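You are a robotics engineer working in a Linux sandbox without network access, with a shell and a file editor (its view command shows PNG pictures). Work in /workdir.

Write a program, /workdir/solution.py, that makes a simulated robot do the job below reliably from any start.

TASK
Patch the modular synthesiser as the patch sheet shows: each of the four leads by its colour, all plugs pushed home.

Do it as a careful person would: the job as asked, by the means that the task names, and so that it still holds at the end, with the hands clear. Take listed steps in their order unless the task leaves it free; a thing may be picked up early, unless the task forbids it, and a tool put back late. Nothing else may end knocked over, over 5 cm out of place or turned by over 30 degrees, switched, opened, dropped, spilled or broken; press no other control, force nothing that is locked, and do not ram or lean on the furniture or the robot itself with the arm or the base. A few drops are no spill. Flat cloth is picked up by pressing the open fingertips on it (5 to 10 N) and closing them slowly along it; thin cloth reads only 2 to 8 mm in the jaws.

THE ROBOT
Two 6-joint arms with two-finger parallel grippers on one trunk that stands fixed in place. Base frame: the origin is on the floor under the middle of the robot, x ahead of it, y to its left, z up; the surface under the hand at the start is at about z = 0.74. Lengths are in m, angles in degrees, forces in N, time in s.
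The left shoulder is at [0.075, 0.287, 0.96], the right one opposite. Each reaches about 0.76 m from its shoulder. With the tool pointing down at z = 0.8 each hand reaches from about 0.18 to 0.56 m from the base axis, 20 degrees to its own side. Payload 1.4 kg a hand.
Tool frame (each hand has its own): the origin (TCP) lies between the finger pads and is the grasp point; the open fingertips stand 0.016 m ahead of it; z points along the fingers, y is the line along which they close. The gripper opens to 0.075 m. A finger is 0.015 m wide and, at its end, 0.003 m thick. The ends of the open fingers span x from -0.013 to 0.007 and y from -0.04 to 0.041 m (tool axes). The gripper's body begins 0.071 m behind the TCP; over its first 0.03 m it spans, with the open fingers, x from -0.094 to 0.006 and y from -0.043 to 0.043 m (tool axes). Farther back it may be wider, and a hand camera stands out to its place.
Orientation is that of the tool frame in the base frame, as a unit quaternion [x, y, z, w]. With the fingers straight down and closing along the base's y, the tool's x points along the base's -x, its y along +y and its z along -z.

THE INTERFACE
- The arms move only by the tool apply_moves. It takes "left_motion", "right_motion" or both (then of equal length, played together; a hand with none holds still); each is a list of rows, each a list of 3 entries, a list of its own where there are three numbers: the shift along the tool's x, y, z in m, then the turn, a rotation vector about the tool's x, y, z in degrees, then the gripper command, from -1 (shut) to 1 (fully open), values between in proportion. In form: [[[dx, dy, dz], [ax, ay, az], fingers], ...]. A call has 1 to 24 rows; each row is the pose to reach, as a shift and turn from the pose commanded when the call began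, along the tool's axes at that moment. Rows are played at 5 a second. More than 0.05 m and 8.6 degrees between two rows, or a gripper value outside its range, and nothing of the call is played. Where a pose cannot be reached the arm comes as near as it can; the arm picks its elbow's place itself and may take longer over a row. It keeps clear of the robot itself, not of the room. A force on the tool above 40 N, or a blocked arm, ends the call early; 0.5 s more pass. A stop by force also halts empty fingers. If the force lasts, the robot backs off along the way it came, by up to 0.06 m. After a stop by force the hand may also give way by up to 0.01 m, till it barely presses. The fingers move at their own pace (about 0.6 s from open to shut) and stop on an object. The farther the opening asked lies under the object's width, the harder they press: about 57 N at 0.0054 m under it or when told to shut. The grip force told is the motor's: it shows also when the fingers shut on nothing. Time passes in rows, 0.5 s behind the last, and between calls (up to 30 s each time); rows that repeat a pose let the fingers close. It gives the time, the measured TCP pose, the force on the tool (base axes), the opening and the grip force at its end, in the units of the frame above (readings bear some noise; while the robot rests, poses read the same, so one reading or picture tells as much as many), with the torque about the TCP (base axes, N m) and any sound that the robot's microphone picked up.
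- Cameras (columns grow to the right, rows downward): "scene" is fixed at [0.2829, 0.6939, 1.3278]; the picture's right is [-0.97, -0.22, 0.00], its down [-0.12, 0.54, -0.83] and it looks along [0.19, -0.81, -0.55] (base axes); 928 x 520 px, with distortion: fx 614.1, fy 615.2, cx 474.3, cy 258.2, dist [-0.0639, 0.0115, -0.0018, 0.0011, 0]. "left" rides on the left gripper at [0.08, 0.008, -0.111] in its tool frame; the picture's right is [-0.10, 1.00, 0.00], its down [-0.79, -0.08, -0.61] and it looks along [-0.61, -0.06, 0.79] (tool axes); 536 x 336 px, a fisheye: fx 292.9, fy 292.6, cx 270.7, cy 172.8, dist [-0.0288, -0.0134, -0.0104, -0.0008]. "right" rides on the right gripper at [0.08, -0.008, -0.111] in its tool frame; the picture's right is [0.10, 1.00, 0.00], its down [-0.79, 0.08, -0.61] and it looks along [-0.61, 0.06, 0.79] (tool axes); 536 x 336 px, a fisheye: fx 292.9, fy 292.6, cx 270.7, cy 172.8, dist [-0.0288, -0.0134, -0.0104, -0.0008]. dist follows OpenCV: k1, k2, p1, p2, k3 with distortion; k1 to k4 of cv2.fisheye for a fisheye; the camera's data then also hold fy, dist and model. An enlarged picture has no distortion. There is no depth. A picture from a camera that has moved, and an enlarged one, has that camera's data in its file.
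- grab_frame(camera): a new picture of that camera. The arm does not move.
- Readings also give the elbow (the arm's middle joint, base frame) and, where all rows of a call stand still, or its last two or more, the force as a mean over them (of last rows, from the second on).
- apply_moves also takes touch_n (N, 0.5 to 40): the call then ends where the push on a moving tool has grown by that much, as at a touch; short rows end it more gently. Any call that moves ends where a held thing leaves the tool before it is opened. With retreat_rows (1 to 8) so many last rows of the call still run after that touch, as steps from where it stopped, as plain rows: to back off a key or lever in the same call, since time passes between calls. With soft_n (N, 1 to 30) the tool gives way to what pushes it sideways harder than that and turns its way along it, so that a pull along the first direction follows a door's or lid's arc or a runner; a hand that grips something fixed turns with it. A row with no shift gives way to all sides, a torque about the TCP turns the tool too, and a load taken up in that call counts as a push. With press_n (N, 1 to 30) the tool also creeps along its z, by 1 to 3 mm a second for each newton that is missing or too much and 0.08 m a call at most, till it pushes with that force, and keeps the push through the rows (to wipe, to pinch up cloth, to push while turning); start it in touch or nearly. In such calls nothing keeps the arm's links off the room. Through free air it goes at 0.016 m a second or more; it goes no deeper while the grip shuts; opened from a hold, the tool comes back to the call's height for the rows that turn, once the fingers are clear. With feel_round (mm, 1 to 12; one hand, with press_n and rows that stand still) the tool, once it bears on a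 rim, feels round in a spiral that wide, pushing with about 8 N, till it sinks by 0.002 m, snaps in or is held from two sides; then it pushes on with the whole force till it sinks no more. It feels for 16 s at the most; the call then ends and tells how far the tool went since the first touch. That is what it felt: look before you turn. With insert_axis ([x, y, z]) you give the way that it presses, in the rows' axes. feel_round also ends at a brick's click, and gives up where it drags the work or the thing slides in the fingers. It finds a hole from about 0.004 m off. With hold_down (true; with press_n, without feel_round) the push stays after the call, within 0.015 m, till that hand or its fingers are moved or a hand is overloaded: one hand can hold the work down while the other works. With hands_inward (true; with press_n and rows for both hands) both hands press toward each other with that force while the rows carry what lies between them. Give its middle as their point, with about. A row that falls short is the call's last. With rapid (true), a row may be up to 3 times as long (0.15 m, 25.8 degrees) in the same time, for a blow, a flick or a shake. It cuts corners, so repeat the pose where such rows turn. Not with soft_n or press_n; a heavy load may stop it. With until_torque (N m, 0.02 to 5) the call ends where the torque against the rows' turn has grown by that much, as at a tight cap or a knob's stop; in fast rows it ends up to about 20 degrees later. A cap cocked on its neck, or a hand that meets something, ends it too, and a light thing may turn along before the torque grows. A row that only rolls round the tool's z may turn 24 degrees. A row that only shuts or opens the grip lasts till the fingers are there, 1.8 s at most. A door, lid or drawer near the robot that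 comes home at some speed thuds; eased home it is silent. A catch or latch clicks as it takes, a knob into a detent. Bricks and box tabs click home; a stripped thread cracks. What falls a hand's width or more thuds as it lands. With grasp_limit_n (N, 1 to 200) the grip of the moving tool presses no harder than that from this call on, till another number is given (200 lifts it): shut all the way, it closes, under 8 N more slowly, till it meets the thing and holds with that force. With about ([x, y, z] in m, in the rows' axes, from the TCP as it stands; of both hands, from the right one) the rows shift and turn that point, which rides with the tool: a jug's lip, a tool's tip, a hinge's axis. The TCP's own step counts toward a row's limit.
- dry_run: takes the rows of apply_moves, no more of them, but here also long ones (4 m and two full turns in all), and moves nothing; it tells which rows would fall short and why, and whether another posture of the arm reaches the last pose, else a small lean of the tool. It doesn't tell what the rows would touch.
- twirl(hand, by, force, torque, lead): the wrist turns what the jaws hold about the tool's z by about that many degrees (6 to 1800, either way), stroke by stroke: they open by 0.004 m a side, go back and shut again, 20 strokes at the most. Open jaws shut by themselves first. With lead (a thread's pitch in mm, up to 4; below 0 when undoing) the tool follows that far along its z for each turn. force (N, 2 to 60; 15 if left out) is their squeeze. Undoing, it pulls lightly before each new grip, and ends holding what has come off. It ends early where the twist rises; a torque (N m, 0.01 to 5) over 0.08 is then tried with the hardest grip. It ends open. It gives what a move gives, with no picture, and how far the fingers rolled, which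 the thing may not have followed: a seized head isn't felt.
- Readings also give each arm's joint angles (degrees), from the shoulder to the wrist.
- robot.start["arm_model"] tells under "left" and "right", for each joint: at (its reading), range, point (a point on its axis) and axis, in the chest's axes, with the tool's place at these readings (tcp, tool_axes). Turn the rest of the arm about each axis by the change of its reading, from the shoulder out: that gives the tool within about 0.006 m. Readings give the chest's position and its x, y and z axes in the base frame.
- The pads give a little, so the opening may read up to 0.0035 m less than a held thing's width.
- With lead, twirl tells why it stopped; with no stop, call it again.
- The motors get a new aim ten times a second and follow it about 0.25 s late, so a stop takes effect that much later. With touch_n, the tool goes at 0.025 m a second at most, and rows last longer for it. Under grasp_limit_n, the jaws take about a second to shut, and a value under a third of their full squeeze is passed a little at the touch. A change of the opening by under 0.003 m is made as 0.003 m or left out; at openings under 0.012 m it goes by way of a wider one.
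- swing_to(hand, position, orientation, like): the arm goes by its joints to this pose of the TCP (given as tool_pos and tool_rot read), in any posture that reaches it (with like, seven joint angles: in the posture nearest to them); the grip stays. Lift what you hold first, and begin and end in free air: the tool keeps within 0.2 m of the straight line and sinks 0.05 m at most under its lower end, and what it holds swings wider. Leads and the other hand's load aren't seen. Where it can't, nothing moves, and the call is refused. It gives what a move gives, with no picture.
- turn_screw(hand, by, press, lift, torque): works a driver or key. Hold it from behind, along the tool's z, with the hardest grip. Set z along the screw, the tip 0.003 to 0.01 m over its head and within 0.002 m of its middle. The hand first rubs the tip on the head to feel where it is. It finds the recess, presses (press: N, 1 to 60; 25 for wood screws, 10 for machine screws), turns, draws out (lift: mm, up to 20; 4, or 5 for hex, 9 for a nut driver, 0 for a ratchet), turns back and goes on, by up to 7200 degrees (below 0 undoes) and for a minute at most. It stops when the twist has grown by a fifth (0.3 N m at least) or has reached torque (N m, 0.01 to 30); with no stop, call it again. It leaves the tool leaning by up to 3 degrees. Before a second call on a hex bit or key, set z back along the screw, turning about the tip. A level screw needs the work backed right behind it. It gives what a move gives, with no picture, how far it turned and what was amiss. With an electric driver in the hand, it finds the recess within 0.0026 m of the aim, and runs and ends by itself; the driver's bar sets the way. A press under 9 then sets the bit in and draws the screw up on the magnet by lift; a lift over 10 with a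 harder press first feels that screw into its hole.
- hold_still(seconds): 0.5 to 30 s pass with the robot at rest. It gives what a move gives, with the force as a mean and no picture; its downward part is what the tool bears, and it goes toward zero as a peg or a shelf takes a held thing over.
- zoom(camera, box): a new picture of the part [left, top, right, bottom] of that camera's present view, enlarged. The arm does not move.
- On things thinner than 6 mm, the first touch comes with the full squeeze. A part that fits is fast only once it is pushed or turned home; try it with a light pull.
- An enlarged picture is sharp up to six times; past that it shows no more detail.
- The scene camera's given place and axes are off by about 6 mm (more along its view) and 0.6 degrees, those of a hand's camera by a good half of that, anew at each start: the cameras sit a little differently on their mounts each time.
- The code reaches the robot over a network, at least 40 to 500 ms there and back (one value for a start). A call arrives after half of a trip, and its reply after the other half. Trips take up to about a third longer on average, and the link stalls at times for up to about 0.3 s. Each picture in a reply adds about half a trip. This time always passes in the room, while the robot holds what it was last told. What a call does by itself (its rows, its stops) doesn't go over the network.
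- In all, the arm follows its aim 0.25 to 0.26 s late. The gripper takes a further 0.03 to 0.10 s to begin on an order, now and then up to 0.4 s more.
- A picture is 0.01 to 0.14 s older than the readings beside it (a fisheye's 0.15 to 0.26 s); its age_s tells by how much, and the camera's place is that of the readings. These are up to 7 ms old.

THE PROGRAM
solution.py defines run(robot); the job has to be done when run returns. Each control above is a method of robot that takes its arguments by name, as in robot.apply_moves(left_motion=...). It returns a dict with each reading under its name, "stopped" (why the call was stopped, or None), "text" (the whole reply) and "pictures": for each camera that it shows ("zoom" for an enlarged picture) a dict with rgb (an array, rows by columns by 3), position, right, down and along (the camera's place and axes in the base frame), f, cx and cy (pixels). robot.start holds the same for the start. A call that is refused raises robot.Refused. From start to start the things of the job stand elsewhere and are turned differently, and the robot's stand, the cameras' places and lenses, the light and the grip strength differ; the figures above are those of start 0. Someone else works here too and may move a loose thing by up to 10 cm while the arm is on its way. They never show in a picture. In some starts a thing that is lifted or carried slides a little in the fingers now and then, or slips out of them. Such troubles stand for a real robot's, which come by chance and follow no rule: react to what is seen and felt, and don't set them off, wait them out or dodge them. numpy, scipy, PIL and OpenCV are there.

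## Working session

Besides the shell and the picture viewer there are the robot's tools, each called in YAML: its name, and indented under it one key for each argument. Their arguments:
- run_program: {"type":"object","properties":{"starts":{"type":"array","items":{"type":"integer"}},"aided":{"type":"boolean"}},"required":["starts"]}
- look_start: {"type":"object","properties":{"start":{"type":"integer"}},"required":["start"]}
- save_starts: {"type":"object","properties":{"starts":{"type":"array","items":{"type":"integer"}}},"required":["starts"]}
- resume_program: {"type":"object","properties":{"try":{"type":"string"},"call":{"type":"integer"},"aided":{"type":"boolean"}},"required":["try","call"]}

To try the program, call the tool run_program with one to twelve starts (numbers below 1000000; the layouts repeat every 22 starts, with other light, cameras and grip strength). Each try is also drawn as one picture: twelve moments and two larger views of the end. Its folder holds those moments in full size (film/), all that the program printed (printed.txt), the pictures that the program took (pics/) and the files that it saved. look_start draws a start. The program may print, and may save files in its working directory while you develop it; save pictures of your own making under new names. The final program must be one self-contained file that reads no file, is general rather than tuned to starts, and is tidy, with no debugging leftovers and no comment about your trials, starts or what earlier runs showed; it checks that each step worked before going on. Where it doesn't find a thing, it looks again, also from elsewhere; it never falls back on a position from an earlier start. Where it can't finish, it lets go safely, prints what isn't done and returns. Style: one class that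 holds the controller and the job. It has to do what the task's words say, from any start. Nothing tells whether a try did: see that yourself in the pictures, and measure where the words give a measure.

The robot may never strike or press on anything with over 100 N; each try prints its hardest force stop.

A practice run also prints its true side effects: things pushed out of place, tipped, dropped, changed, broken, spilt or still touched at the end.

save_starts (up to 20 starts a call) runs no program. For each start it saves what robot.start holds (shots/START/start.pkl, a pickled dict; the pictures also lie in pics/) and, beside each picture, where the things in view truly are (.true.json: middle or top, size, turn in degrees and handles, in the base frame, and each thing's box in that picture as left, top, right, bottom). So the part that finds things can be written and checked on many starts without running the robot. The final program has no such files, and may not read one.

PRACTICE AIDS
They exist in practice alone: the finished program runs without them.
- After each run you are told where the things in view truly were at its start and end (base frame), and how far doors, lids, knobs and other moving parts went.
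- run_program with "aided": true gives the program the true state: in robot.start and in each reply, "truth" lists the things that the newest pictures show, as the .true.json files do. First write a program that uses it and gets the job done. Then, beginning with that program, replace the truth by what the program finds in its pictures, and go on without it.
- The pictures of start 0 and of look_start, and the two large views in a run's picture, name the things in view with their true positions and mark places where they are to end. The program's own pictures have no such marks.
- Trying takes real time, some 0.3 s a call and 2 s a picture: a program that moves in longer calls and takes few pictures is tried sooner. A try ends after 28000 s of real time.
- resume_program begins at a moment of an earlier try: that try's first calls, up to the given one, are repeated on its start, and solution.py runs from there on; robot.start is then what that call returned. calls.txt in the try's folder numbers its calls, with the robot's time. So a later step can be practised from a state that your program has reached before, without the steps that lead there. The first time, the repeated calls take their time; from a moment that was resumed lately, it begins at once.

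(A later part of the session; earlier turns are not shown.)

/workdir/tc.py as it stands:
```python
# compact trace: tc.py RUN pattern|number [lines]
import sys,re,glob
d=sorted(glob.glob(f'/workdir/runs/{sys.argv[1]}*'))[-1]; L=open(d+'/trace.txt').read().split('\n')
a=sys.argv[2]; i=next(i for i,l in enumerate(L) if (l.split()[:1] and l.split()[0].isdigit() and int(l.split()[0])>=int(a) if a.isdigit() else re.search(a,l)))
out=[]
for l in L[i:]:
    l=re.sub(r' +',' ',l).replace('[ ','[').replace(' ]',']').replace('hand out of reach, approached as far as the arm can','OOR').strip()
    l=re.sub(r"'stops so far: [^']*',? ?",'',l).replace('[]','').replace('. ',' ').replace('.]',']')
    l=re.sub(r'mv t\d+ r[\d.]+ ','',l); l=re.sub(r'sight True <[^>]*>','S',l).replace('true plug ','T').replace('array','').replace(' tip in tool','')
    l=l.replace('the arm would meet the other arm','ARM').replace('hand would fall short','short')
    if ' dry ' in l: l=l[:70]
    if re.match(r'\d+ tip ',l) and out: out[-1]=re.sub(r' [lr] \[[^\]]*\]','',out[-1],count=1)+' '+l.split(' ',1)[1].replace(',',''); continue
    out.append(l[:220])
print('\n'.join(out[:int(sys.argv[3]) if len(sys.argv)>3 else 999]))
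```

resume_program:
  try: "041_start259"
  call: 231
  aided: true

```text
start 259: the program ran to its end; ended at 389 s after 58 calls; force stops 0; side effects: ms blue lead a is still touched; ms blue lead b is still touched; picture: runs/042_start259/film.png
truly, at the start (base frame, m): red synthesiser lead middle [0.4, -0.034, 0.743]; red patch plug middle [0.313, 0.002, 0.745], turned -99.0 degrees; red patch plug middle [0.307, -0.042, 0.745], turned -99.0 degrees; yellow synthesiser lead middle [0.418, -0.269, 0.743]; yellow patch plug middle [0.334, -0.226, 0.745], turned -104.0 degrees; yellow patch plug middle [0.324, -0.268, 0.745], turned -104.0 degrees; green synthesiser lead middle [0.331, 0.064, 0.743]; green patch plug middle [0.241, 0.093, 0.745], turned -94.0 degrees; green patch plug middle [0.238, 0.049, 0.745], turned -94.0 degrees; blue synthesiser lead middle [0.473, -0.179, 0.743]; blue patch plug middle [0.395, -0.135, 0.745], turned -114.0 degrees; blue patch plug middle [0.377, -0.175, 0.745], turned -114.0 degrees; amplifier knob middle [0.541, -0.207, 0.805], turned to 0.0 degrees (shut -135.0, open 135.0); envelope knob middle [0.548, -0.147, 0.805], turned to 0.0 degrees (shut -135.0, open 135.0); oscillator knob middle [0.566, 0.032, 0.805], turned to 0.0 degrees (shut -135.0, open 135.0); filter knob middle [0.56, -0.028, 0.805], turned to 0.0 degrees (shut -135.0, open 135.0)
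truly, at the end (base frame, m): red synthesiser lead middle [0.576, 0.011, 0.865]; red patch plug middle [0.535, 0.051, 0.808], turned 128.0 degrees; red patch plug middle [0.529, -0.009, 0.808], turned -75.0 degrees; yellow synthesiser lead middle [0.408, -0.343, 0.743]; yellow patch plug middle [0.331, -0.398, 0.745], turned -45.0 degrees; yellow patch plug middle [0.345, -0.403, 0.745], turned -60.0 degrees; green synthesiser lead middle [0.331, 0.064, 0.743]; green patch plug middle [0.241, 0.093, 0.745], turned -94.0 degrees; green patch plug middle [0.238, 0.049, 0.745], turned -94.0 degrees; blue synthesiser lead middle [0.433, -0.118, 0.9]; blue patch plug middle [0.396, -0.185, 0.871], turned -107.0 degrees; blue patch plug middle [0.399, -0.037, 0.873], turned -78.0 degrees; amplifier knob middle [0.541, -0.206, 0.805], turned to -0.0 degrees (shut -135.0, open 135.0); envelope knob middle [0.548, -0.147, 0.805], turned to -0.0 degrees (shut -135.0, open 135.0); filter knob middle [0.561, -0.027, 0.805], turned to -0.0 degrees (shut -135.0, open 135.0); modular synthesiser middle [0.532, -0.085, 0.77], turned -96.0 degrees
truly, parts that move: amplifier knob turns from -135 (shut) to 135 (open) degrees: 0 at the start, 0 to 0 on the way, -0 at the end; envelope knob turns from -135 (shut) to 135 (open) degrees: 0 at the start, 0 to 0 on the way, -0 at the end; oscillator knob turns from -135 (shut) to 135 (open) degrees: 0 at the start, 0 to 0 on the way, -0 at the end; filter knob turns from -135 (shut) to 135 (open) degrees: 0 at the start, 0 to 0 on the way, -0 at the end; wave knob turns from -135 (shut) to 135 (open) degrees: 0 at the start, 0 to 0 on the way, -0 at the end
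calls 289 real 635
```

```bash
cd /workdir && python tc.py 042_start259 0 22 | cut -c1-260; python tc.py 042_start259 0 | grep -c ARM; python tc.py 042_start259 0 | grep -E "lean|> |< " | cut -c1-120 | tail -22
```

```text
232 > take_end right
233 19 l [397.3 6.2 908.8] [-14 54 0.4] F[0.2 -0.8 0] w9.6 g52 r [359 15.7 1123.6] [-40.3 7.2 30.4] F[0.8 1 0] w9.2 g52 ['left OOR: row 4 (row 4: ARM; short by 0.009 m and 2.0 degrees)', 'right OOR: row 4 (row 4: ARM; sh
233 > part_arms
234 6 l [400 56.3 909.7] [-14.1 54.4 0.3] F[1.2 -0.8 -0.9] w9.6 g52 r [358.5 -34.7 1139.3] [-40.4 7.4 30.4] F[0.4 0.9 1] w9.2 g52 
235 11 l [386.5 57.2 976] [-18.3 53.9 -8.1] F[1 -0.8 -0.4] w9.6 g52 r [393.5 -79.8 967.2] [22.4 52 1.2] F[1 0.1 0.8] w9.2 g52 
236 15 l [338.9 -43.5 1142.4] [18.4 -14.4 -72.9] F[0.1 0.3 -0.3] w9.6 g52 r [404.6 -96 930.1] [49 57.2 -1.1] F[-0.4 0.5 0.5] w9.2 g52 
237 2 r [404.6 -96.2 929.6] [49.7 57.4 -1.4] F[-0.4 -0.2 0] w40.0 g0 
238 7 r [352.8 -182.5 906.1] [60.3 51.5 -2.2] F[-0.3 0.4 -1.2] w40.0 g0 
238 > catch right
239 2 l [338.8 -43.5 1142.4] [18.4 -14.4 -72.9] F[0.7 0.4 0.6] w9.6 g52 
239 > locate_hanging right
241 5 r [397.4 -115.7 916.4] [86.1 56.6 -3.5] F[0.3 -0.1 -0.4] w75.0 g0 
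242 hanging <[422.8 1.1 878.2] h178> lean [-7.2 0.2] err [-14.4 21.1 1.1] true tilt 25
244 6 r [376.5 -99.1 951.6] [57.5 57.6 -1.3] F[-1 -0.5 -0.9] w75.0 g0 
245 hanging <[424.1 1.3 878.3] h-72> lean [1.5 -4.9] err [-11.6 20.5 1.3] true tilt 25
247 5 r [341.4 -67.1 952.9] [29.5 57.9 1.3] F[1.2 0.3 0.4] w75.0 g0 
248 hanging <[425.2 -1.3 880.1] h-109> lean [-7.4 -21.8] err [-12.1 14.9 2.2] true tilt 25
248 < locate_hanging [[_,<[422.8 1.1 878.2] h178>],[_,<[424.1 1.3 878.3] h-72>],[_,<[425.2 -1.3 880.1] h-109>]]
249 > close_in right [[_,<[422.8 1.1 878.2] h178>],[_,<[424.1 1.3 878.3] h-72>],[_,<[425.2 -1.3 880.1] h-109>]] [80000 27000]
250 12 r [423.8 -60.7 881.3] [142.7 83.3 -66.7] F[0.4 0.1 -0.7] w49.9 g0 
251 4 r [425.8 -42.7 890.2] [141.1 83.2 -65] F[-0.2 0.1 -1.6] w40.0 g0 
252 hanging <[422 -3.5 880.3] h-118> lean [-9.9 -18.4] err [-15.8 13.3 2.6] true tilt 25
1
257 < shut_on True
257 < close_in True
257 > gauge
259 lean True grip [9.8 -0 -5.4] axis 26.8 -0.1 tilt 13.0 13
260 lean False grip [12.6 -0 -10.8] axis 30.8 0.4 tilt 8.7 8
262 lean True grip [9.8 -0 -5.4] axis 26.5 -0.1 tilt 14.0 13
263 lean False grip [12.6 -0 -10.9] axis 31.0 0.4 tilt 8.8 9
263 > take_end right
267 > catch right
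268 > locate_hanging right
271 hanging <[411.3 -11.1 877.3] h-156> lean [-1 -0.4] err [-13.9 23.8 0.3] true tilt 24
274 hanging <[414.4 -11.7 877.3] h-34> lean [8.7 -5.9] err [-9.1 22.2 0.1] true tilt 24
277 hanging <[413 -17.1 879.4] h-94> lean [-1.8 -23.2] err [-12.3 13.9 1.6] true tilt 24
277 < locate_hanging [[_,<[411.3 -11.1 877.3] h-156>],[_,<[414.4 -11.7 877.3] h-34>],[_,<[413 -17.1 879.4] h-94>]]
278 > close_in right [[_,<[411.3 -11.1 877.3] h-156>],[_,<[414.4 -11.7 877.3] h-34>],[_,<[413 -17.1 879.4] h-94>]] [8000
281 hanging <[410.9 -17.3 879.7] h-100> lean [-4.2 -24.2] err [-14.9 13.5 1.7] true tilt 24
283 hanging <[411.6 -12.4 881.6] h-99> lean [-3.5 -22.2] err [-14 18.8 3.8] true tilt 24
284 > shut_on right <[411.3 -15.8 880.2] h-97>
286 < shut_on True
286 < close_in True
288 lean True grip [9.8 -0 -5.4] axis 26.7 -0.1 tilt 13.2 13
289 lean True grip [11.3 -0 -9] axis 30.8 0.0 tilt 8.8 8
```

```bash
cd /workdir && python sm.py 041_start243; python tc.py 041_start243 325 150 | cut -c1-170
```

```text
041_start243
 R@20 lC UNHOOK@40 SNAG@65 SNAG@74 UNHOOK@74 cr cl | r@179 t0 h1 e0 n3 ok . g-0.0 | l@203 t0 h1 e0 n3 ok . g-0.0 LAY 
 B@230 rB cl cr | l@330 t0 h3 e-3 STOP@442  n- NO LEAN!@449  LEAN!@452 cl  t0 h5 e0 n2 ok . g-0.1 | r@531 t1 h1 e0 n3 ok . g-0.0 LAY 
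 Y@554 rB cl | r@607 t0 h1 e0 n1 ok . g-0.2 | l@627 t0 h1 e0 n2 ok . g0.1 LAY 
 G@653 lB cr | l@707 t1 h1 e0 n2 ok . g-0.2 | r@736 t1 h1 e0 n2 ok . g0.1 LAY 
325 2 r [405.5 -35.1 911.9] [81.7 37.8 16.6] F[1.2 0.5 -1] w18.0 g0
325 > shut_on right <[407.7 -27.2 896.9] h78>
326 4 r [405.9 -34.6 913.9] [82.1 38.3 15.9] F[1.2 0.7 0.8] w9.0 g57
327 inspect True grip [8.7 0.2 -3.7] axis 27.3 -0.1
327 < shut_on True
327 < close_in True
327 > plug_in
327 > gauge
328 21 l [380.2 -13.5 879.7] [-25 48.9 -0.3] F[-0.1 0.1 -0.5] w9.0 g57 r [376.8 -163.4 877.8] [17.4 48.9 5.6] F[-0.5 0.8 1] w9.0 g57
329 lean True grip [12.7 -0.1 -5.2] axis 20.7 -0.1 tilt 19.1 19
330 lean True grip [8.6 0.2 -1.9] axis 23.3 -0.1 tilt 16.5 16
330 > seat left [-12 45 0]
330 > approach left [-12 45 0]
331 5 l [463.3 -13.3 855] [-21.6 67.7 0.8] F[-1.7 1.3 0.6] w9.0 g57 r [433.9 -163 859.9] [8.3 65.2 10.2] F[0.8 0.3 0.9] w9.0 g57
332 S pitch 0.3 tip [-56.2 46.8 28.5] T[467 -17 850] tilt 1
332 > find_hole left [-12 45 0] [0,0,0]
333 4 l [505.8 -11 842.4] [-19.2 68.1 -1.2] F[-0.9 0.8 0.1] w9.0 g58
334 inspect True grip [13.2 -0 -5.1] axis 20.7 -0.1
334 > aim left [-12 45 0]
335 sight False <[532.8 -58.9 798.4] h5> pitch 0.3 tip [-13.8 44.9 15.7] T[509 -15 838] tilt 0
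336 3 l [507.1 -10.7 832.4] [-19.5 68.7 -0.6] F[1.8 -1.5 -1.7] w9.0 g57
337 sight False <[532.7 -58.9 798.5] h5> pitch -0.3 tip [-12.1 45.1 5.7] T[510 -15 828] tilt 0
338 2 l [503.2 -11.1 830.1] [-19.8 68.6 -0.6] F[-0.4 0 0] w9.0 g57
339 sight False <[532.7 -58.9 799.1] h5> pitch 0.3 tip [-16.1 45.1 2.9] T[508 -14 826] tilt 0
340 2 l [503 -9.8 829.7] [-20.9 68.8 0.8] F[0.9 -0.1 -0.7] w9.0 g57
341 sight False <[532.6 -58.9 799.9] h5> pitch 0.2 tip [-15.7 46.7 2] T[507 -13 825] tilt 0
341 < aim [903.7 -428.1 -0]
342 8 [-21.3 68.7 1.3] F[-1.7 1 4.1] w9.0 g57 tip [-15.9 47.9 -2.4] (([507. -13. 822]) 1)
343 sight False <[532.6 -58.9 799.9] h5> pitch 0.2 tip [-15.9 47.9 -2.4] T[507 -13 822] tilt 1
343 < find_hole True
343 > ease_in left
344 5 [-21.1 69.6 1] F[-2.3 0.4 6.2] w9.0 g57 tip [-15.6 47.3 -3.2] (([507. -13. 822]) 2)
345 sight False <[532.6 -58.9 799.9] h5> pitch -0.5 tip [-15.6 47.3 -3.2] T[507 -13 822] tilt 2
346 6 [-21.6 69.5 1.7] F[-1.3 -0.3 8.5] w9.0 g57 tip [-16.1 47.7 -4.2] (([507. -13. 822]) 2)
347 sight False <[532.6 -58.9 799.9] h5> pitch -0.5 tip [-16.1 47.7 -4.2] T[507 -13 822] tilt 2
348 3 [-21.3 67 1.7] F[-2.7 1 10.6] w9.0 g57 tip [-16.1 47.7 -4] (([508. -13. 822]) 1)
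349 sight False <[532.6 -58.9 799.9] h5> pitch 1.6 tip [-16.1 47.7 -4] T[508 -13 822] tilt 1
350 3 [-21.3 72.3 1.6] F[-1 0.4 9.3] w9.0 g57 tip [-16.3 47.5 -4.2] (([506. -12. 822]) 4)
351 sight False <[532.6 -58.9 799.9] h5> pitch -3.0 tip [-16.3 47.5 -4.2] T[506 -12 822] tilt 4
352 4 [-21 63.9 1.4] F[-1.3 -0.5 7.4] w9.0 g57 tip [-16.4 47.6 -3.9] (([509. -14. 822]) 4)
353 sight False <[532.6 -58.9 799.9] h5> pitch 4.5 tip [-16.4 47.6 -3.9] T[509 -14 822] tilt 4
354 4 [-20.9 75.3 1.4] F[-1.9 1.6 9.9] w9.0 g57 tip [-16.5 47 -4.3] (([505. -12. 822]) 7)
355 sight False <[532.6 -58.9 799.9] h5> pitch -5.6 tip [-16.5 47 -4.3] T[505 -12 822] tilt 7
355 > draw_out left
356 19 l [497.7 -9.2 842.3] [-21.2 74.7 1.4] F[-0.1 -0.1 -0.5] w9.0 g57
357 2 l [496.9 -10.3 841.3] [-21.5 74.5 1.5] F[-1.7 1.8 1.3] w9.0 g57
357 < draw_out True
358 5 l [440.1 -19.4 853.2] [-21.7 68.6 1.6] F[0.9 -1.8 -1] w9.0 g57
358 > gauge
359 6 l [379.6 -12.5 873.6] [-25.5 48.6 0.4] F[-0.4 -0.5 0.2] w9.0 g56 r [375.2 -165.8 874.4] [17.3 48.4 5.4] F[0.7 0.3 -0.6] w9.0 g57
360 lean True grip [12.7 -0 -5.4] axis 19.9 -0.1 tilt 20.2 20
361 lean True grip [8.6 0.2 -2] axis 23.2 -0.1 tilt 17.2 17
361 > find_panel
363 < find_panel [[_,<[24.2 -77.1 294.5] h-1>],[_,<[33.3 -73.3 324.5] h178>]]
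363 > approach left [-12 45 0]
364 5 l [464.5 -18.3 854.8] [-21 68.3 0.2] F[-0.7 -0.1 -0.5] w9.0 g57 r [435.5 -166 859.2] [7.7 65.2 10.4] F[-0.5 0.9 -0.1] w9.0 g57
365 S pitch 0.6 tip [-55.9 42 28.2] T[468 -22 850] tilt 0
365 > find_hole left [-12 45 0] [-0.0030,0,0]
366 4 l [502.1 -11.9 839.9] [-19.9 68.7 -0.5] F[-0.6 -0.1 0.3] w9.0 g56
367 inspect True grip [13.3 -0 -5.4] axis 19.9 -0.0
367 > aim left [-15 45 0]
368 sight False <[532.5 -59 798.5] h5> pitch 0.3 tip [-17.7 44.7 13.2] T[506 -16 835] tilt 0
369 3 l [504.1 -11.8 833.6] [-18.8 69.9 -1.5] F[0.3 -0.3 -0.1] w9.0 g57
370 sight False <[532.5 -59 798.6] h5> pitch -0.6 tip [-15.2 44.2 7.2] T[508 -16 829] tilt 1
371 2 l [500.8 -10.1 828.9] [-20.2 69.1 -0.1] F[0.1 -0.6 0.6] w9.0 g56
372 sight False <[532.2 -59.4 799.8] h5> pitch 0.2 tip [-18.1 47.1 1.2] T[505 -14 824] tilt 1
372 < aim [904.7 -426.1 -0]
373 8 [-20.9 68.6 0.6] F[-1.3 0.8 4] w9.0 g57 tip [-18.6 47.7 -2.4] (([504. -14. 822]) 0)
374 sight False <[532.2 -59.4 799.8] h5> pitch 0.5 tip [-18.6 47.7 -2.4] T[504 -14 822] tilt 0
374 < find_hole True
374 > ease_in left
375 5 [-20.7 69.4 0.3] F[-2.2 -0.1 5.3] w9.0 g57 tip [-19.3 47.7 -3.2] (([504. -14. 822]) 1)
376 sight False <[532.2 -59.4 799.8] h5> pitch -0.2 tip [-19.3 47.7 -3.2] T[504 -14 822] tilt 1
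377 6 [-20.2 69.4 -0.2] F[-0.3 -0.2 8.4] w9.0 g57 tip [-19.9 47.7 -4] (([504. -13. 822]) 1)
378 sight False <[532.2 -59.4 799.8] h5> pitch -0.1 tip [-19.9 47.7 -4] T[504 -13 822] tilt 1
379 3 [-20.4 66.8 0.7] F[-3.2 0.5 9.2] w9.0 g57 tip [-19.8 47.9 -4.4] (([505. -14. 822]) 1)
380 sight False <[532.2 -59.4 799.8] h5> pitch 2.0 tip [-19.8 47.9 -4.4] T[505 -14 822] tilt 1
381 3 [-20.5 72.3 0.2] F[-1.7 1.1 8.8] w9.0 g57 tip [-19.6 47.4 -4.2] (([503. -13. 822]) 4)
382 sight False <[532.2 -59.4 799.8] h5> pitch -2.8 tip [-19.6 47.4 -4.2] T[503 -13 822] tilt 4
383 4 [-20.9 63.8 1.1] F[-2.7 1.2 8.7] w9.0 g57 tip [-19.5 47.7 -3.9] (([506. -15. 822]) 4)
384 sight False <[532.2 -59.4 799.8] h5> pitch 4.7 tip [-19.5 47.7 -3.9] T[506 -15 822] tilt 4
385 4 [-20.9 75.2 0.7] F[-2 1.3 9.5] w9.0 g57 tip [-19.5 47.8 -4.4] (([502. -13. 822]) 7)
386 sight False <[532.2 -59.4 799.8] h5> pitch -5.4 tip [-19.5 47.8 -4.4] T[502 -13 822] tilt 7
386 > draw_out left
387 19 l [495 -9 842.9] [-21.1 74.6 0.8] F[0.4 0.1 -0.9] w9.0 g57
388 2 l [494.4 -8.9 842.3] [-21.6 74.3 1.1] F[-0.6 0.2 0.3] w9.0 g57
388 < draw_out True
389 5 l [439.3 -17.9 855.4] [-20.7 69 0.4] F[0.8 -0.5 -1.5] w9.0 g57
389 > gauge
390 6 l [379.3 -11.4 874.6] [-25.8 48.5 0.5] F[-0.4 0.5 0.1] w9.0 g57 r [374.5 -165.8 874.2] [17.1 48.5 5.6] F[0.7 0.8 -0.3] w9.0 g58
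391 lean True grip [12.7 -0 -5.2] axis 20.6 -0.0 tilt 19.7 20
392 lean True grip [8.6 0.2 -1.9] axis 23.2 -0.1 tilt 17.1 17
392 > find_panel
394 < find_panel [[_,<[24.2 -78.4 295.2] h-1>],[_,<[33 -73.8 324.5] h178>]]
394 > approach left [-12 45 0]
395 5 l [463.9 -15.8 856] [-20.8 68 0.1] F[-1.1 0.2 0.1] w9.0 g57 r [434.2 -165.9 859.2] [8.4 65.3 9.9] F[0.2 -0.6 0.4] w9.0 g57
396 S pitch 0.3 tip [-56 44.3 29.6] T[467 -20 851] tilt 1
396 > find_hole left [-12 45 0] [0,0,0]
397 4 l [504.8 -11 839.8] [-19.8 68.1 -0.5] F[-1.4 1 0.6] w9.0 g57
398 inspect True grip [13.2 -0 -5.2] axis 20.6 -0.1
398 > aim left [-12 45 0]
399 sight False <[532.7 -58.8 798.5] h5> pitch 0.3 tip [-14.9 45.1 13] T[508 -15 835] tilt 0
400 3 l [506.2 -11.4 834.7] [-19.2 69 -0.9] F[-1 0.6 1.2] w9.0 g57
401 sight False <[532.5 -59.3 798.7] h5> pitch -0.4 tip [-12.9 44.8 7.9] T[510 -15 830] tilt 1
402 2 l [504.1 -10.8 830] [-20.2 68.8 -0.3] F[0.3 0.7 0.4] w9.0 g57
403 sight False <[532.7 -59 799.1] h5> pitch -0.1 tip [-15.1 45.4 3.1] T[508 -14 826] tilt 0
404 2 l [503.5 -10 829.1] [-19.6 68.6 -0.7] F[-0.3 0 1] w9.0 g57
405 sight False <[533 -58.6 799.7] h5> pitch 0.6 tip [-16.2 45.9 1.6] T[507 -14 825] tilt 0
406 2 l [503.8 -9 829.4] [-20.1 68.9 -0.1] F[-0.1 -1.4 0] w9.0 g57
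407 sight False <[533.1 -58.4 800.3] h5> pitch 0.6 tip [-15.7 46.8 1.5] T[508 -13 825] tilt 0
407 < aim [905.2 -425.1 -0]
408 8 [-21.6 69 1.6] F[-1.5 1 4] w9.0 g57 tip [-15.5 48.2 -2.5] (([508. -12. 822]) 1)
409 sight False <[533.1 -58.4 800.3] h5> pitch 0.3 tip [-15.5 48.2 -2.5] T[508 -12 822] tilt 1
409 < find_hole True
409 > ease_in left
410 5 [-21.6 69.5 1.4] F[-3 1.4 5.6] w9.0 g57 tip [-15.6 48.1 -3.3] (([508. -12. 822]) 1)
411 sight False <[533.1 -58.4 800.3] h5> pitch -0.2 tip [-15.6 48.1 -3.3] T[508 -12 822] tilt 1
412 6 [-21.1 69.6 0.9] F[-1.7 0.3 8.4] w9.0 g57 tip [-16.1 48.1 -4.3] (([508. -12. 822]) 1)
413 sight False <[533.1 -58.4 800.3] h5> pitch -0.1 tip [-16.1 48.1 -4.3] T[508 -12 822] tilt 1
414 3 [-22 67.1 1.9] F[-1.9 0.3 8.6] w9.0 g57 tip [-16.2 48 -4.3] (([509. -12. 822]) 1)
415 sight False <[533.1 -58.4 800.3] h5> pitch 1.9 tip [-16.2 48 -4.3] T[509 -12 822] tilt 1
416 3 [-22.1 72.4 1.9] F[-1.9 0.8 9.6] w9.0 g57 tip [-16.3 48.1 -4.6] (([507. -12. 822]) 4)
417 sight False <[533.1 -58.4 800.3] h5> pitch -2.7 tip [-16.3 48.1 -4.6] T[507 -12 822] tilt 4
417 < ease_in -3
417 > push_home left -3
418 3 [-22.4 72.7 2] F[-7.8 3.8 15.2] w9.0 g56 tip [-16.9 48.5 -7.2] (([507. -12. 822]) 5)
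419 3 [-23.2 72.5 3] F[-8.7 5.1 20.5] w9.0 g56 tip [-17.6 48.8 -8.7] (([507. -12. 822]) 5)
420 2 [-23.1 72.4 3.1] F[-6.5 2.9 21.5] w9.0 g57 tip [-17.9 49 -9.2] (([507. -12. 822]) 5)
421 3 [-22.6 70.8 2.8] F[-8.7 3.3 18.4] w9.0 g57 tip [-17.6 48.7 -8.3] (([508. -12. 822]) 3)
422 2 [-23.2 68.6 3.2] F[-8 3.8 18.9] w9.0 g57 tip [-17.4 48.8 -8.1] (([508. -12. 822]) 1)
423 3 [-23.6 69.3 3.3] F[-8.7 2.7 23.4] w9.0 g57 tip [-18.4 49.9 -11] (([508. -12. 822]) 2)
424 2 [-23.8 71.8 3.6] F[-9.9 4.1 23.6] w9.0 g57 tip [-17.9 49.5 -10.8] (([507. -12. 822]) 4)
425 2 [-24.2 73.3 4] F[-8.9 3.6 23.9] w9.0 g57 tip [-18 49.6 -11.1] (([507. -12. 822]) 6)
426 2 [-24.2 76.1 4.2] F[-8.8 3.3 23] w9.0 g57 tip [-17.6 48.9 -10.1] (([506. -11. 822]) 9)
427 3 [-23.9 74.8 4.1] F[-6 2.7 16.1] w9.0 g57 tip [-17.2 48.3 -8.3] (([506. -12. 822]) 7)
428 2 [-23.2 72.9 3.1] F[-6.2 2.9 16.2] w9.0 g57 tip [-17.2 48.3 -7.7] (([507. -12. 822]) 5)
429 3 [-23.2 69.1 3.4] F[-5.5 2 13.7] w9.0 g57 tip [-16.8 48.1 -6.9] (([509. -13. 822]) 1)
430 2 [-22.1 65.8 2.1] F[-4.1 1.7 16.8] w9.0 g57 tip [-17.1 48.7 -7.3] (([510. -13. 822]) 2)
431 4 [-22.1 67.6 2.2] F[-6.8 2.4 23.1] w9.0 g58 tip [-20.1 51.2 -13.9] (([509. -12. 822]) 1)
432 2 [-23.4 70.9 3.1] F[-7.8 2.9 22.7] w9.0 g58 tip [-19.6 51.1 -14.6] (([508. -12. 822]) 4)
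433 2 [-24.5 75.4 4.5] F[-9 3 22.7] w9.0 g57 tip [-18.2 49.8 -10.9] (([506. -11. 822]) 8)
434 2 [-25 79.1 5.1] F[-10.2 3.7 22.3] w9.0 g57 tip [-17.5 48.7 -10.4] (([505. -11. 822]) 11)
435 5 [-23 76.7 3.1] F[-7.4 4.2 14.4] w9.0 g57 tip [-15.9 47.4 -7.5] (([506. -12. 822]) 9)
436 2 [-27 73.2 7.4] F[-4.8 2.8 13.2] w9.0 g57 tip [-15.8 47.4 -6.9] (([508. -13. 822]) 5)
437 2 [-25.7 69.7 5.9] F[-2.9 2.3 11.6] w9.0 g57 tip [-15.7 47.4 -7] (([509. -13. 822]) 2)
438 2 [-25.5 66 6] F[-4.3 2.1 14.7] w9.0 g57 tip [-16.1 47.8 -7.2] (([511. -14. 822]) 3)
439 5 [-25.1 68.2 4.8] F[-6.3 1.8 21.8] w9.0 g57 tip [-18.6 49.9 -11.8] (([510. -13. 822]) 1)
440 2 [-26.3 71 5.6] F[3.4 -2.9 15.9] w8.7 g57 tip [-17.1 47.9 -19.9] (([510. -15. 813]) 4)
441 2 [-26.2 73.8 5.2] F[6.7 -4.3 15.3] w8.7 g57 tip [-17.7 45.4 -20] (([510. -15. 813]) 4)
442 2 [-20.1 79.1 -1.2] F[5.7 -1.5 -0.7] w8.7 g57 stopped in row 2 (left hand): the arm was blocked (hand on something outside); the commanded pose is now the measured on
```

```bash
cd /workdir && python rv.py 041_start243 3 480 335 339 341 343 347 409 && cat src/b_panel.py
```

```text
[335, 339, 341, 343, 347, 409]


# ---------------------------------------------------------------- pictures

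def camera_pose(picture):
    axes = np.transpose([picture["right"], picture["down"], picture["along"]])
    return frame(picture["position"], Rotation.from_matrix(axes).as_matrix())


def project(view, points):
    """The pixels of points given in the camera's frame."""
    return points[..., :2] / np.maximum(points[..., 2:], 1e-3) * view.f + view.centre


def sample(image, pixels):
    """The image at an array of pixels, and which of them lie inside it."""
    flat = pixels.reshape(-1, 2).T[::-1]
    layers = [ndimage.map_coordinates(layer, flat, order=1, cval=np.nan) for layer in np.atleast_3d(image).transpose(2, 0, 1)]
    values = np.stack(layers, -1).reshape(*pixels.shape[:-1], len(layers))
    return np.nan_to_num(values), ~np.isnan(values[..., 0])


def opponents(rgb, colour_gain):
    """Brightness and two colour differences of an array of colours."""
    red, green, blue = np.moveaxis(np.asarray(rgb, np.float32), -1, 0)
    return np.stack([(red + green + blue) / 3, colour_gain * (red - blue), colour_gain * (green - (red + blue) / 2)], -1)


def fit_outline(view, pose, outline, find_edges, reaches, spread):
    """Move a pose in the camera's frame till its outline lies on the picture's edges.

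    outline(pose) gives points and outward directions in the camera's frame, find_edges gives each point's
    distance to its edge in pixels (nan where there is none), and spread is how far the first pose may be off
    along and about its own axes. Returns the pose and which points found their edge.
    """
    first = pose
    axes = np.kron(np.eye(2), first[:3, :3])
    prior = np.diag(1 / np.asarray(spread)) @ axes.T
    for reach in reaches:
        points, outward = outline(pose)
        pixels = project(view, points)
        along = project(view, points + 1e-5 * np.cross(outward[0], outward[1])) - pixels
        normals = unit(along[:, ::-1] * [1, -1])
        normals *= np.sign(np.sum(normals * (project(view, points + 1e-5 * outward[0]) - pixels), 1, keepdims=True))
        gaps = find_edges(pixels, normals, reach)
        seen = ~np.isnan(gaps)
        if seen.sum() < 12:
            return pose, np.zeros(len(gaps), bool)
        targets = (pixels + normals * np.nan_to_num(gaps)[:, None])[seen]

        def misses(trial):
            return np.sum((project(view, outline(trial)[0][seen]) - targets) * normals[seen], 1)

        for scale in np.geomspace(reach / 2, max(reach / 8, reaches[-1] / 4), 4):
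            centre = first[:3, 3]
            miss = misses(pose)
            slopes = np.stack([misses(nudged(pose, step, centre)) - miss for step in 1e-6 * np.eye(6)], 1) / 1e-6
            weights = 1 / (1 + (miss / scale) ** 2) / (3 * scale)
            rows = np.vstack([slopes * weights[:, None], prior])
            wanted = -np.r_[miss * weights, prior @ offset(pose, first, centre)]
            pose = nudged(pose, np.linalg.lstsq(rows, wanted, rcond=None)[0], centre)
    seen[seen] = np.abs(misses(pose)) < reaches[-1] / 2
    return pose, seen


def step_edges(view, pixels, normals, reach, steps, least):
    """How far along each normal the picture shows the expected colour step; nan where it shows none."""
    half = int(np.ceil(reach))
    span = np.arange(-half - 2, half + 3.0)
    side = normals[:, ::-1] * [1, -1]
    lines = pixels[:, None] + span[:, None] * normals[:, None]
    profile, inside = sample(view.rgb, np.stack([lines + k * side[:, None] for k in (-1, 0, 1)]))
    profile = opponents(profile.mean(0), 2)
    change = profile[:, 2:] - profile[:, :-2]
    expected = opponents(steps, 2)
    size = norm(expected, axis=1)
    response = np.sum(change * unit(expected)[:, None], 2)
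    likeness = response / (norm(change, axis=2) + 1e-6)
    rating = np.minimum(response / size[:, None], 0.8) * (likeness > 0.8) * (1 - 0.4 * (span[1:-1] / (half + 1)) ** 2)
    peaks = (response[:, 1:-1] >= response[:, :-2]) & (response[:, 1:-1] >= response[:, 2:])
    best = np.argmax(rating[:, 1:-1] * peaks, 1) + 1
    each = np.arange(len(best))
    before, at, after = (response[each, best + k] for k in (-1, 0, 1))
    gaps = span[best + 1] + 0.5 * (after - before) / np.maximum(2 * at - before - after, 1e-6)
    clear = sample(view.clear, pixels)[0][:, 0] > 0.5
    good = inside.all((0, 2)) & clear & peaks[each, best - 1] & (rating[each, best] > least)
    return np.where(good, gaps, np.nan)


# ---------------------------------------------------------------- the panel, and its drawing on the patch sheet

def module_colour(y):
    return MODULE_COLOURS[np.clip(((0.15 - np.asarray(y)) / MODULE_WIDTH).astype(int), 0, 4)]


def panel_edges(solid):
    """Points on the panel's printed edges, the directions across them, and the colour steps that way."""
    points, across, steps = [], [], []
    for x, y in grid(np.linspace(-0.062, 0.062, 32), [-0.09, -0.03, 0.03, 0.09]):
        points.append([x, y, 0])
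        across.append([0, 1, 0])
        steps.append(module_colour(y + 0.01) - module_colour(y - 0.01))
    for y in np.arange(-0.1475, 0.15, 0.005):
        for x in (-PANEL_DEPTH / 2, PANEL_DEPTH / 2):
            if not solid or x < 0 or module_colour(y).mean() < 128:
                points.append([x, y, 0])
                across.append([np.sign(x), 0, 0])
                steps.append((CASE_COLOUR if solid and x < 0 else PAPER_COLOUR) - module_colour(y))
    for side, z in grid([-1, 1], np.linspace(-0.004, -0.034, 16)) if solid else ():
        points.append([-0.0685, side * 0.15, z])
        across.append([0, side, 0])
        steps.append(0.6 * CHEEK_COLOUR - CASE_COLOUR)
    discs = [(place, RING_RADIUS, RING_COLOUR, 20) for place in JACKS.values()]
    discs += [([x, y + side, 0], 0.0025, SCREW_COLOUR, 8) for x, y, side in grid([-0.0612, 0.0612], [0.06, -0.12], [-0.022, 0.022])]
    for place, radius, colour, count in discs:
        for angle in np.arange(count) * 2 * np.pi / count:
            across.append([np.cos(angle), np.sin(angle), 0])
            points.append(place + radius * np.array(across[-1]))
            steps.append(module_colour(place[1]) - colour)
    return np.array(points), np.array(across, float), np.array(steps, float)


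def panel_patches(solid):
    """Points on and around the panel with their colours, for a rough match."""
    ys = (0.06 * np.arange(-2, 3)[:, None] + [-0.023, -0.008, 0.008, 0.023]).ravel()
    top = grid([-0.057, -0.035, -0.003, 0.005, 0.04], ys, [0])
    parts = [(top, module_colour(top[:, 1]))]
    knobs = grid([KNOB_X - 0.004, KNOB_X + 0.004], (0.06 * np.arange(-2, 3)[:, None] + [-0.004, 0.004]).ravel(), [0])
    if solid:
        parts += [(grid([-0.065], ys, [-0.008, -0.04]), CASE_COLOUR),
                  (grid(np.linspace(-0.06, 0.06, 6), [-0.157, 0.157], [0.002]), CHEEK_COLOUR)]
    else:
        parts += [(knobs, CASE_COLOUR), (grid([-0.069, 0.069], ys, [0]), PAPER_COLOUR)]
    return np.vstack([p for p, _ in parts]), np.vstack([np.broadcast_to(c, p.shape) for p, c in parts])


def likeness_to_panel(view, poses, solid):
    """How well the picture's colours match the panel at each of many poses in the camera's frame."""
    points, colours = panel_patches(solid)
    model = opponents(colours, 2.5)
    image = opponents(cv2.GaussianBlur(view.rgb, (0, 0), 2), 2.5)
    scores = []
    for chunk in np.array_split(poses, len(poses) // 1000 + 1):
        pixels = project(view, points @ chunk[:, :3, :3].transpose(0, 2, 1) + chunk[:, None, :3, 3])
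        kept = np.clip(pixels, 0, np.array(image.shape[1::-1]) - 1)
        column, row = np.moveaxis(np.rint(kept).astype(int), -1, 0)
        weight = ((kept == pixels).all(-1) * view.clear[row, column])[..., None]
        count = weight.sum(1, keepdims=True) + 1e-6
        found, wanted = ((values - (values * weight).sum(1, keepdims=True) / count) * weight
                         for values in (image[row, column], model))
        match = (found * wanted).sum((1, 2)) / np.sqrt(((found ** 2).sum((1, 2)) + 1e3) * ((wanted ** 2).sum((1, 2)) + 1e3))
        scores.append(match * np.minimum(count[:, 0, 0] / len(points), 0.7) ** 0.25)
    return np.concatenate(scores)


def scattered(pose, spread, count, random):
    """Poses strewn about one: shifted along its own axes, and turned about the camera."""
    poses = np.tile(pose, (count, 1, 1))
    steps = random.normal(size=(count, 9)) * np.repeat(spread, 3)
    steps[0] = 0
    own, seen = (Rotation.from_rotvec(steps[:, k:k + 3]).as_matrix() for k in (3, 6))
    poses[:, :3, :3] = seen @ pose[:3, :3] @ own
    poses[:, :3, 3] = (seen @ (pose[:3, 3] + steps[:, :3])[..., None])[..., 0]
    return poses


def fit_panel(view, pose, solid, reaches, spread=(0.02, 0.1)):
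    """The panel's exact pose in the camera's frame from a near one, with the number of jack rings that confirm it."""
    points, across, steps = panel_edges(solid)

    faces = np.where(points[:, 2:] < 0, [1, 0, 0], [0, 0, 1])

    def outline(trial):
        return placed(trial, points), (across @ trial[:3, :3].T, faces @ trial[:3, :3].T)

    def find_edges(pixels, normals, reach):
        ring = np.arange(len(points)) >= len(points) - 20 * len(JACKS) - 64
        gaps = step_edges(view, pixels, normals, reach, steps, 0.15)
        return np.where(ring & (reach > 8), np.nan, gaps)

    pose, seen = fit_outline(view, pose, outline, find_edges, reaches, np.repeat(spread, 3))
    rings = seen[-20 * len(JACKS) - 64:-64].reshape(-1, 20).sum(1)
    borders_in_sight = np.sum(sample(view.clear, project(view, placed(pose, points[:128])))[0] > 0.5)
    return pose, np.sum(rings >= 10) * (seen[:128].sum() >= 0.55 * borders_in_sight), seen.sum()


def match_panel(view, guesses, solid, doubt=1.0):
    """The panel's pose in the camera's frame, sought about the likeliest of the guesses; None if it isn't seen."""
    random = np.random.default_rng(0)
    scores = likeness_to_panel(view, guesses, solid)
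    best, best_count = None, 0
    for _ in range(4):
        pose = guesses[np.argmax(scores)]
        scores = np.where(norm(guesses[:, :3, 3] - pose[:3, 3], axis=1) < 0.03, -1, scores)
        for scale in doubt * np.array([1, 1, 0.6, 0.4, 0.25, 0.15]):
            poses = scattered(pose, scale * np.array([0.005, 0.025, 0.03]), 600, random)
            pose = poses[np.argmax(likeness_to_panel(view, poses, solid))]
        pose, rings, count = fit_panel(view, pose, solid, (16, 12, 8, 5, 3, 2))
        if (rings >= 3 or count >= 250) and count > best_count:
            best, best_count = pose, count
        if rings >= 5 or count >= 300:
            break
    return best


def read_sheet(view, drawing):
    """The two jacks that the sheet's drawing marks with each colour; None unless all of them show."""
    places = np.array(list(JACKS.values()))
    dots = places[:, None] + grid(*[[-0.003, 0, 0.003]] * 2, [0])
    colours = sample(view.rgb, project(view, placed(drawing, dots)))[0]
    patch = {colour: [name for name, share in zip(JACKS, (tint_of(colours, colour) > 0.4).mean(1)) if share > 0.7]
             for colour in COLOURS}
    return patch if all(len(names) == 2 for names in patch.values()) else None


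def hand_mask(view, width):
    """1 where a hand camera's picture is not covered by its own gripper."""
    clear = np.ones(view.rgb.shape[:2], np.float32)
    finger = np.array([[0.008, -0.002, 0.018], [-0.014, -0.002, 0.018], [0.008, 0.005, 0.018], [0.008, -0.002, -0.07],
                       [0.008, 0.034, -0.06], [-0.094, -0.002, -0.07], [-0.094, 0.02, -0.07]]) + [0, width / 2, 0]
    for part in (finger, finger * [1, -1, 1], grid([0.012, -0.094], [-0.06, 0.06], [-0.068, -0.12])):
        pixels = project(view, placed(view.tool, part))
        cv2.fillConvexPoly(clear, cv2.convexHull(np.clip(pixels, -9999, 9999).astype(np.int32)), 0)
    return clear
```

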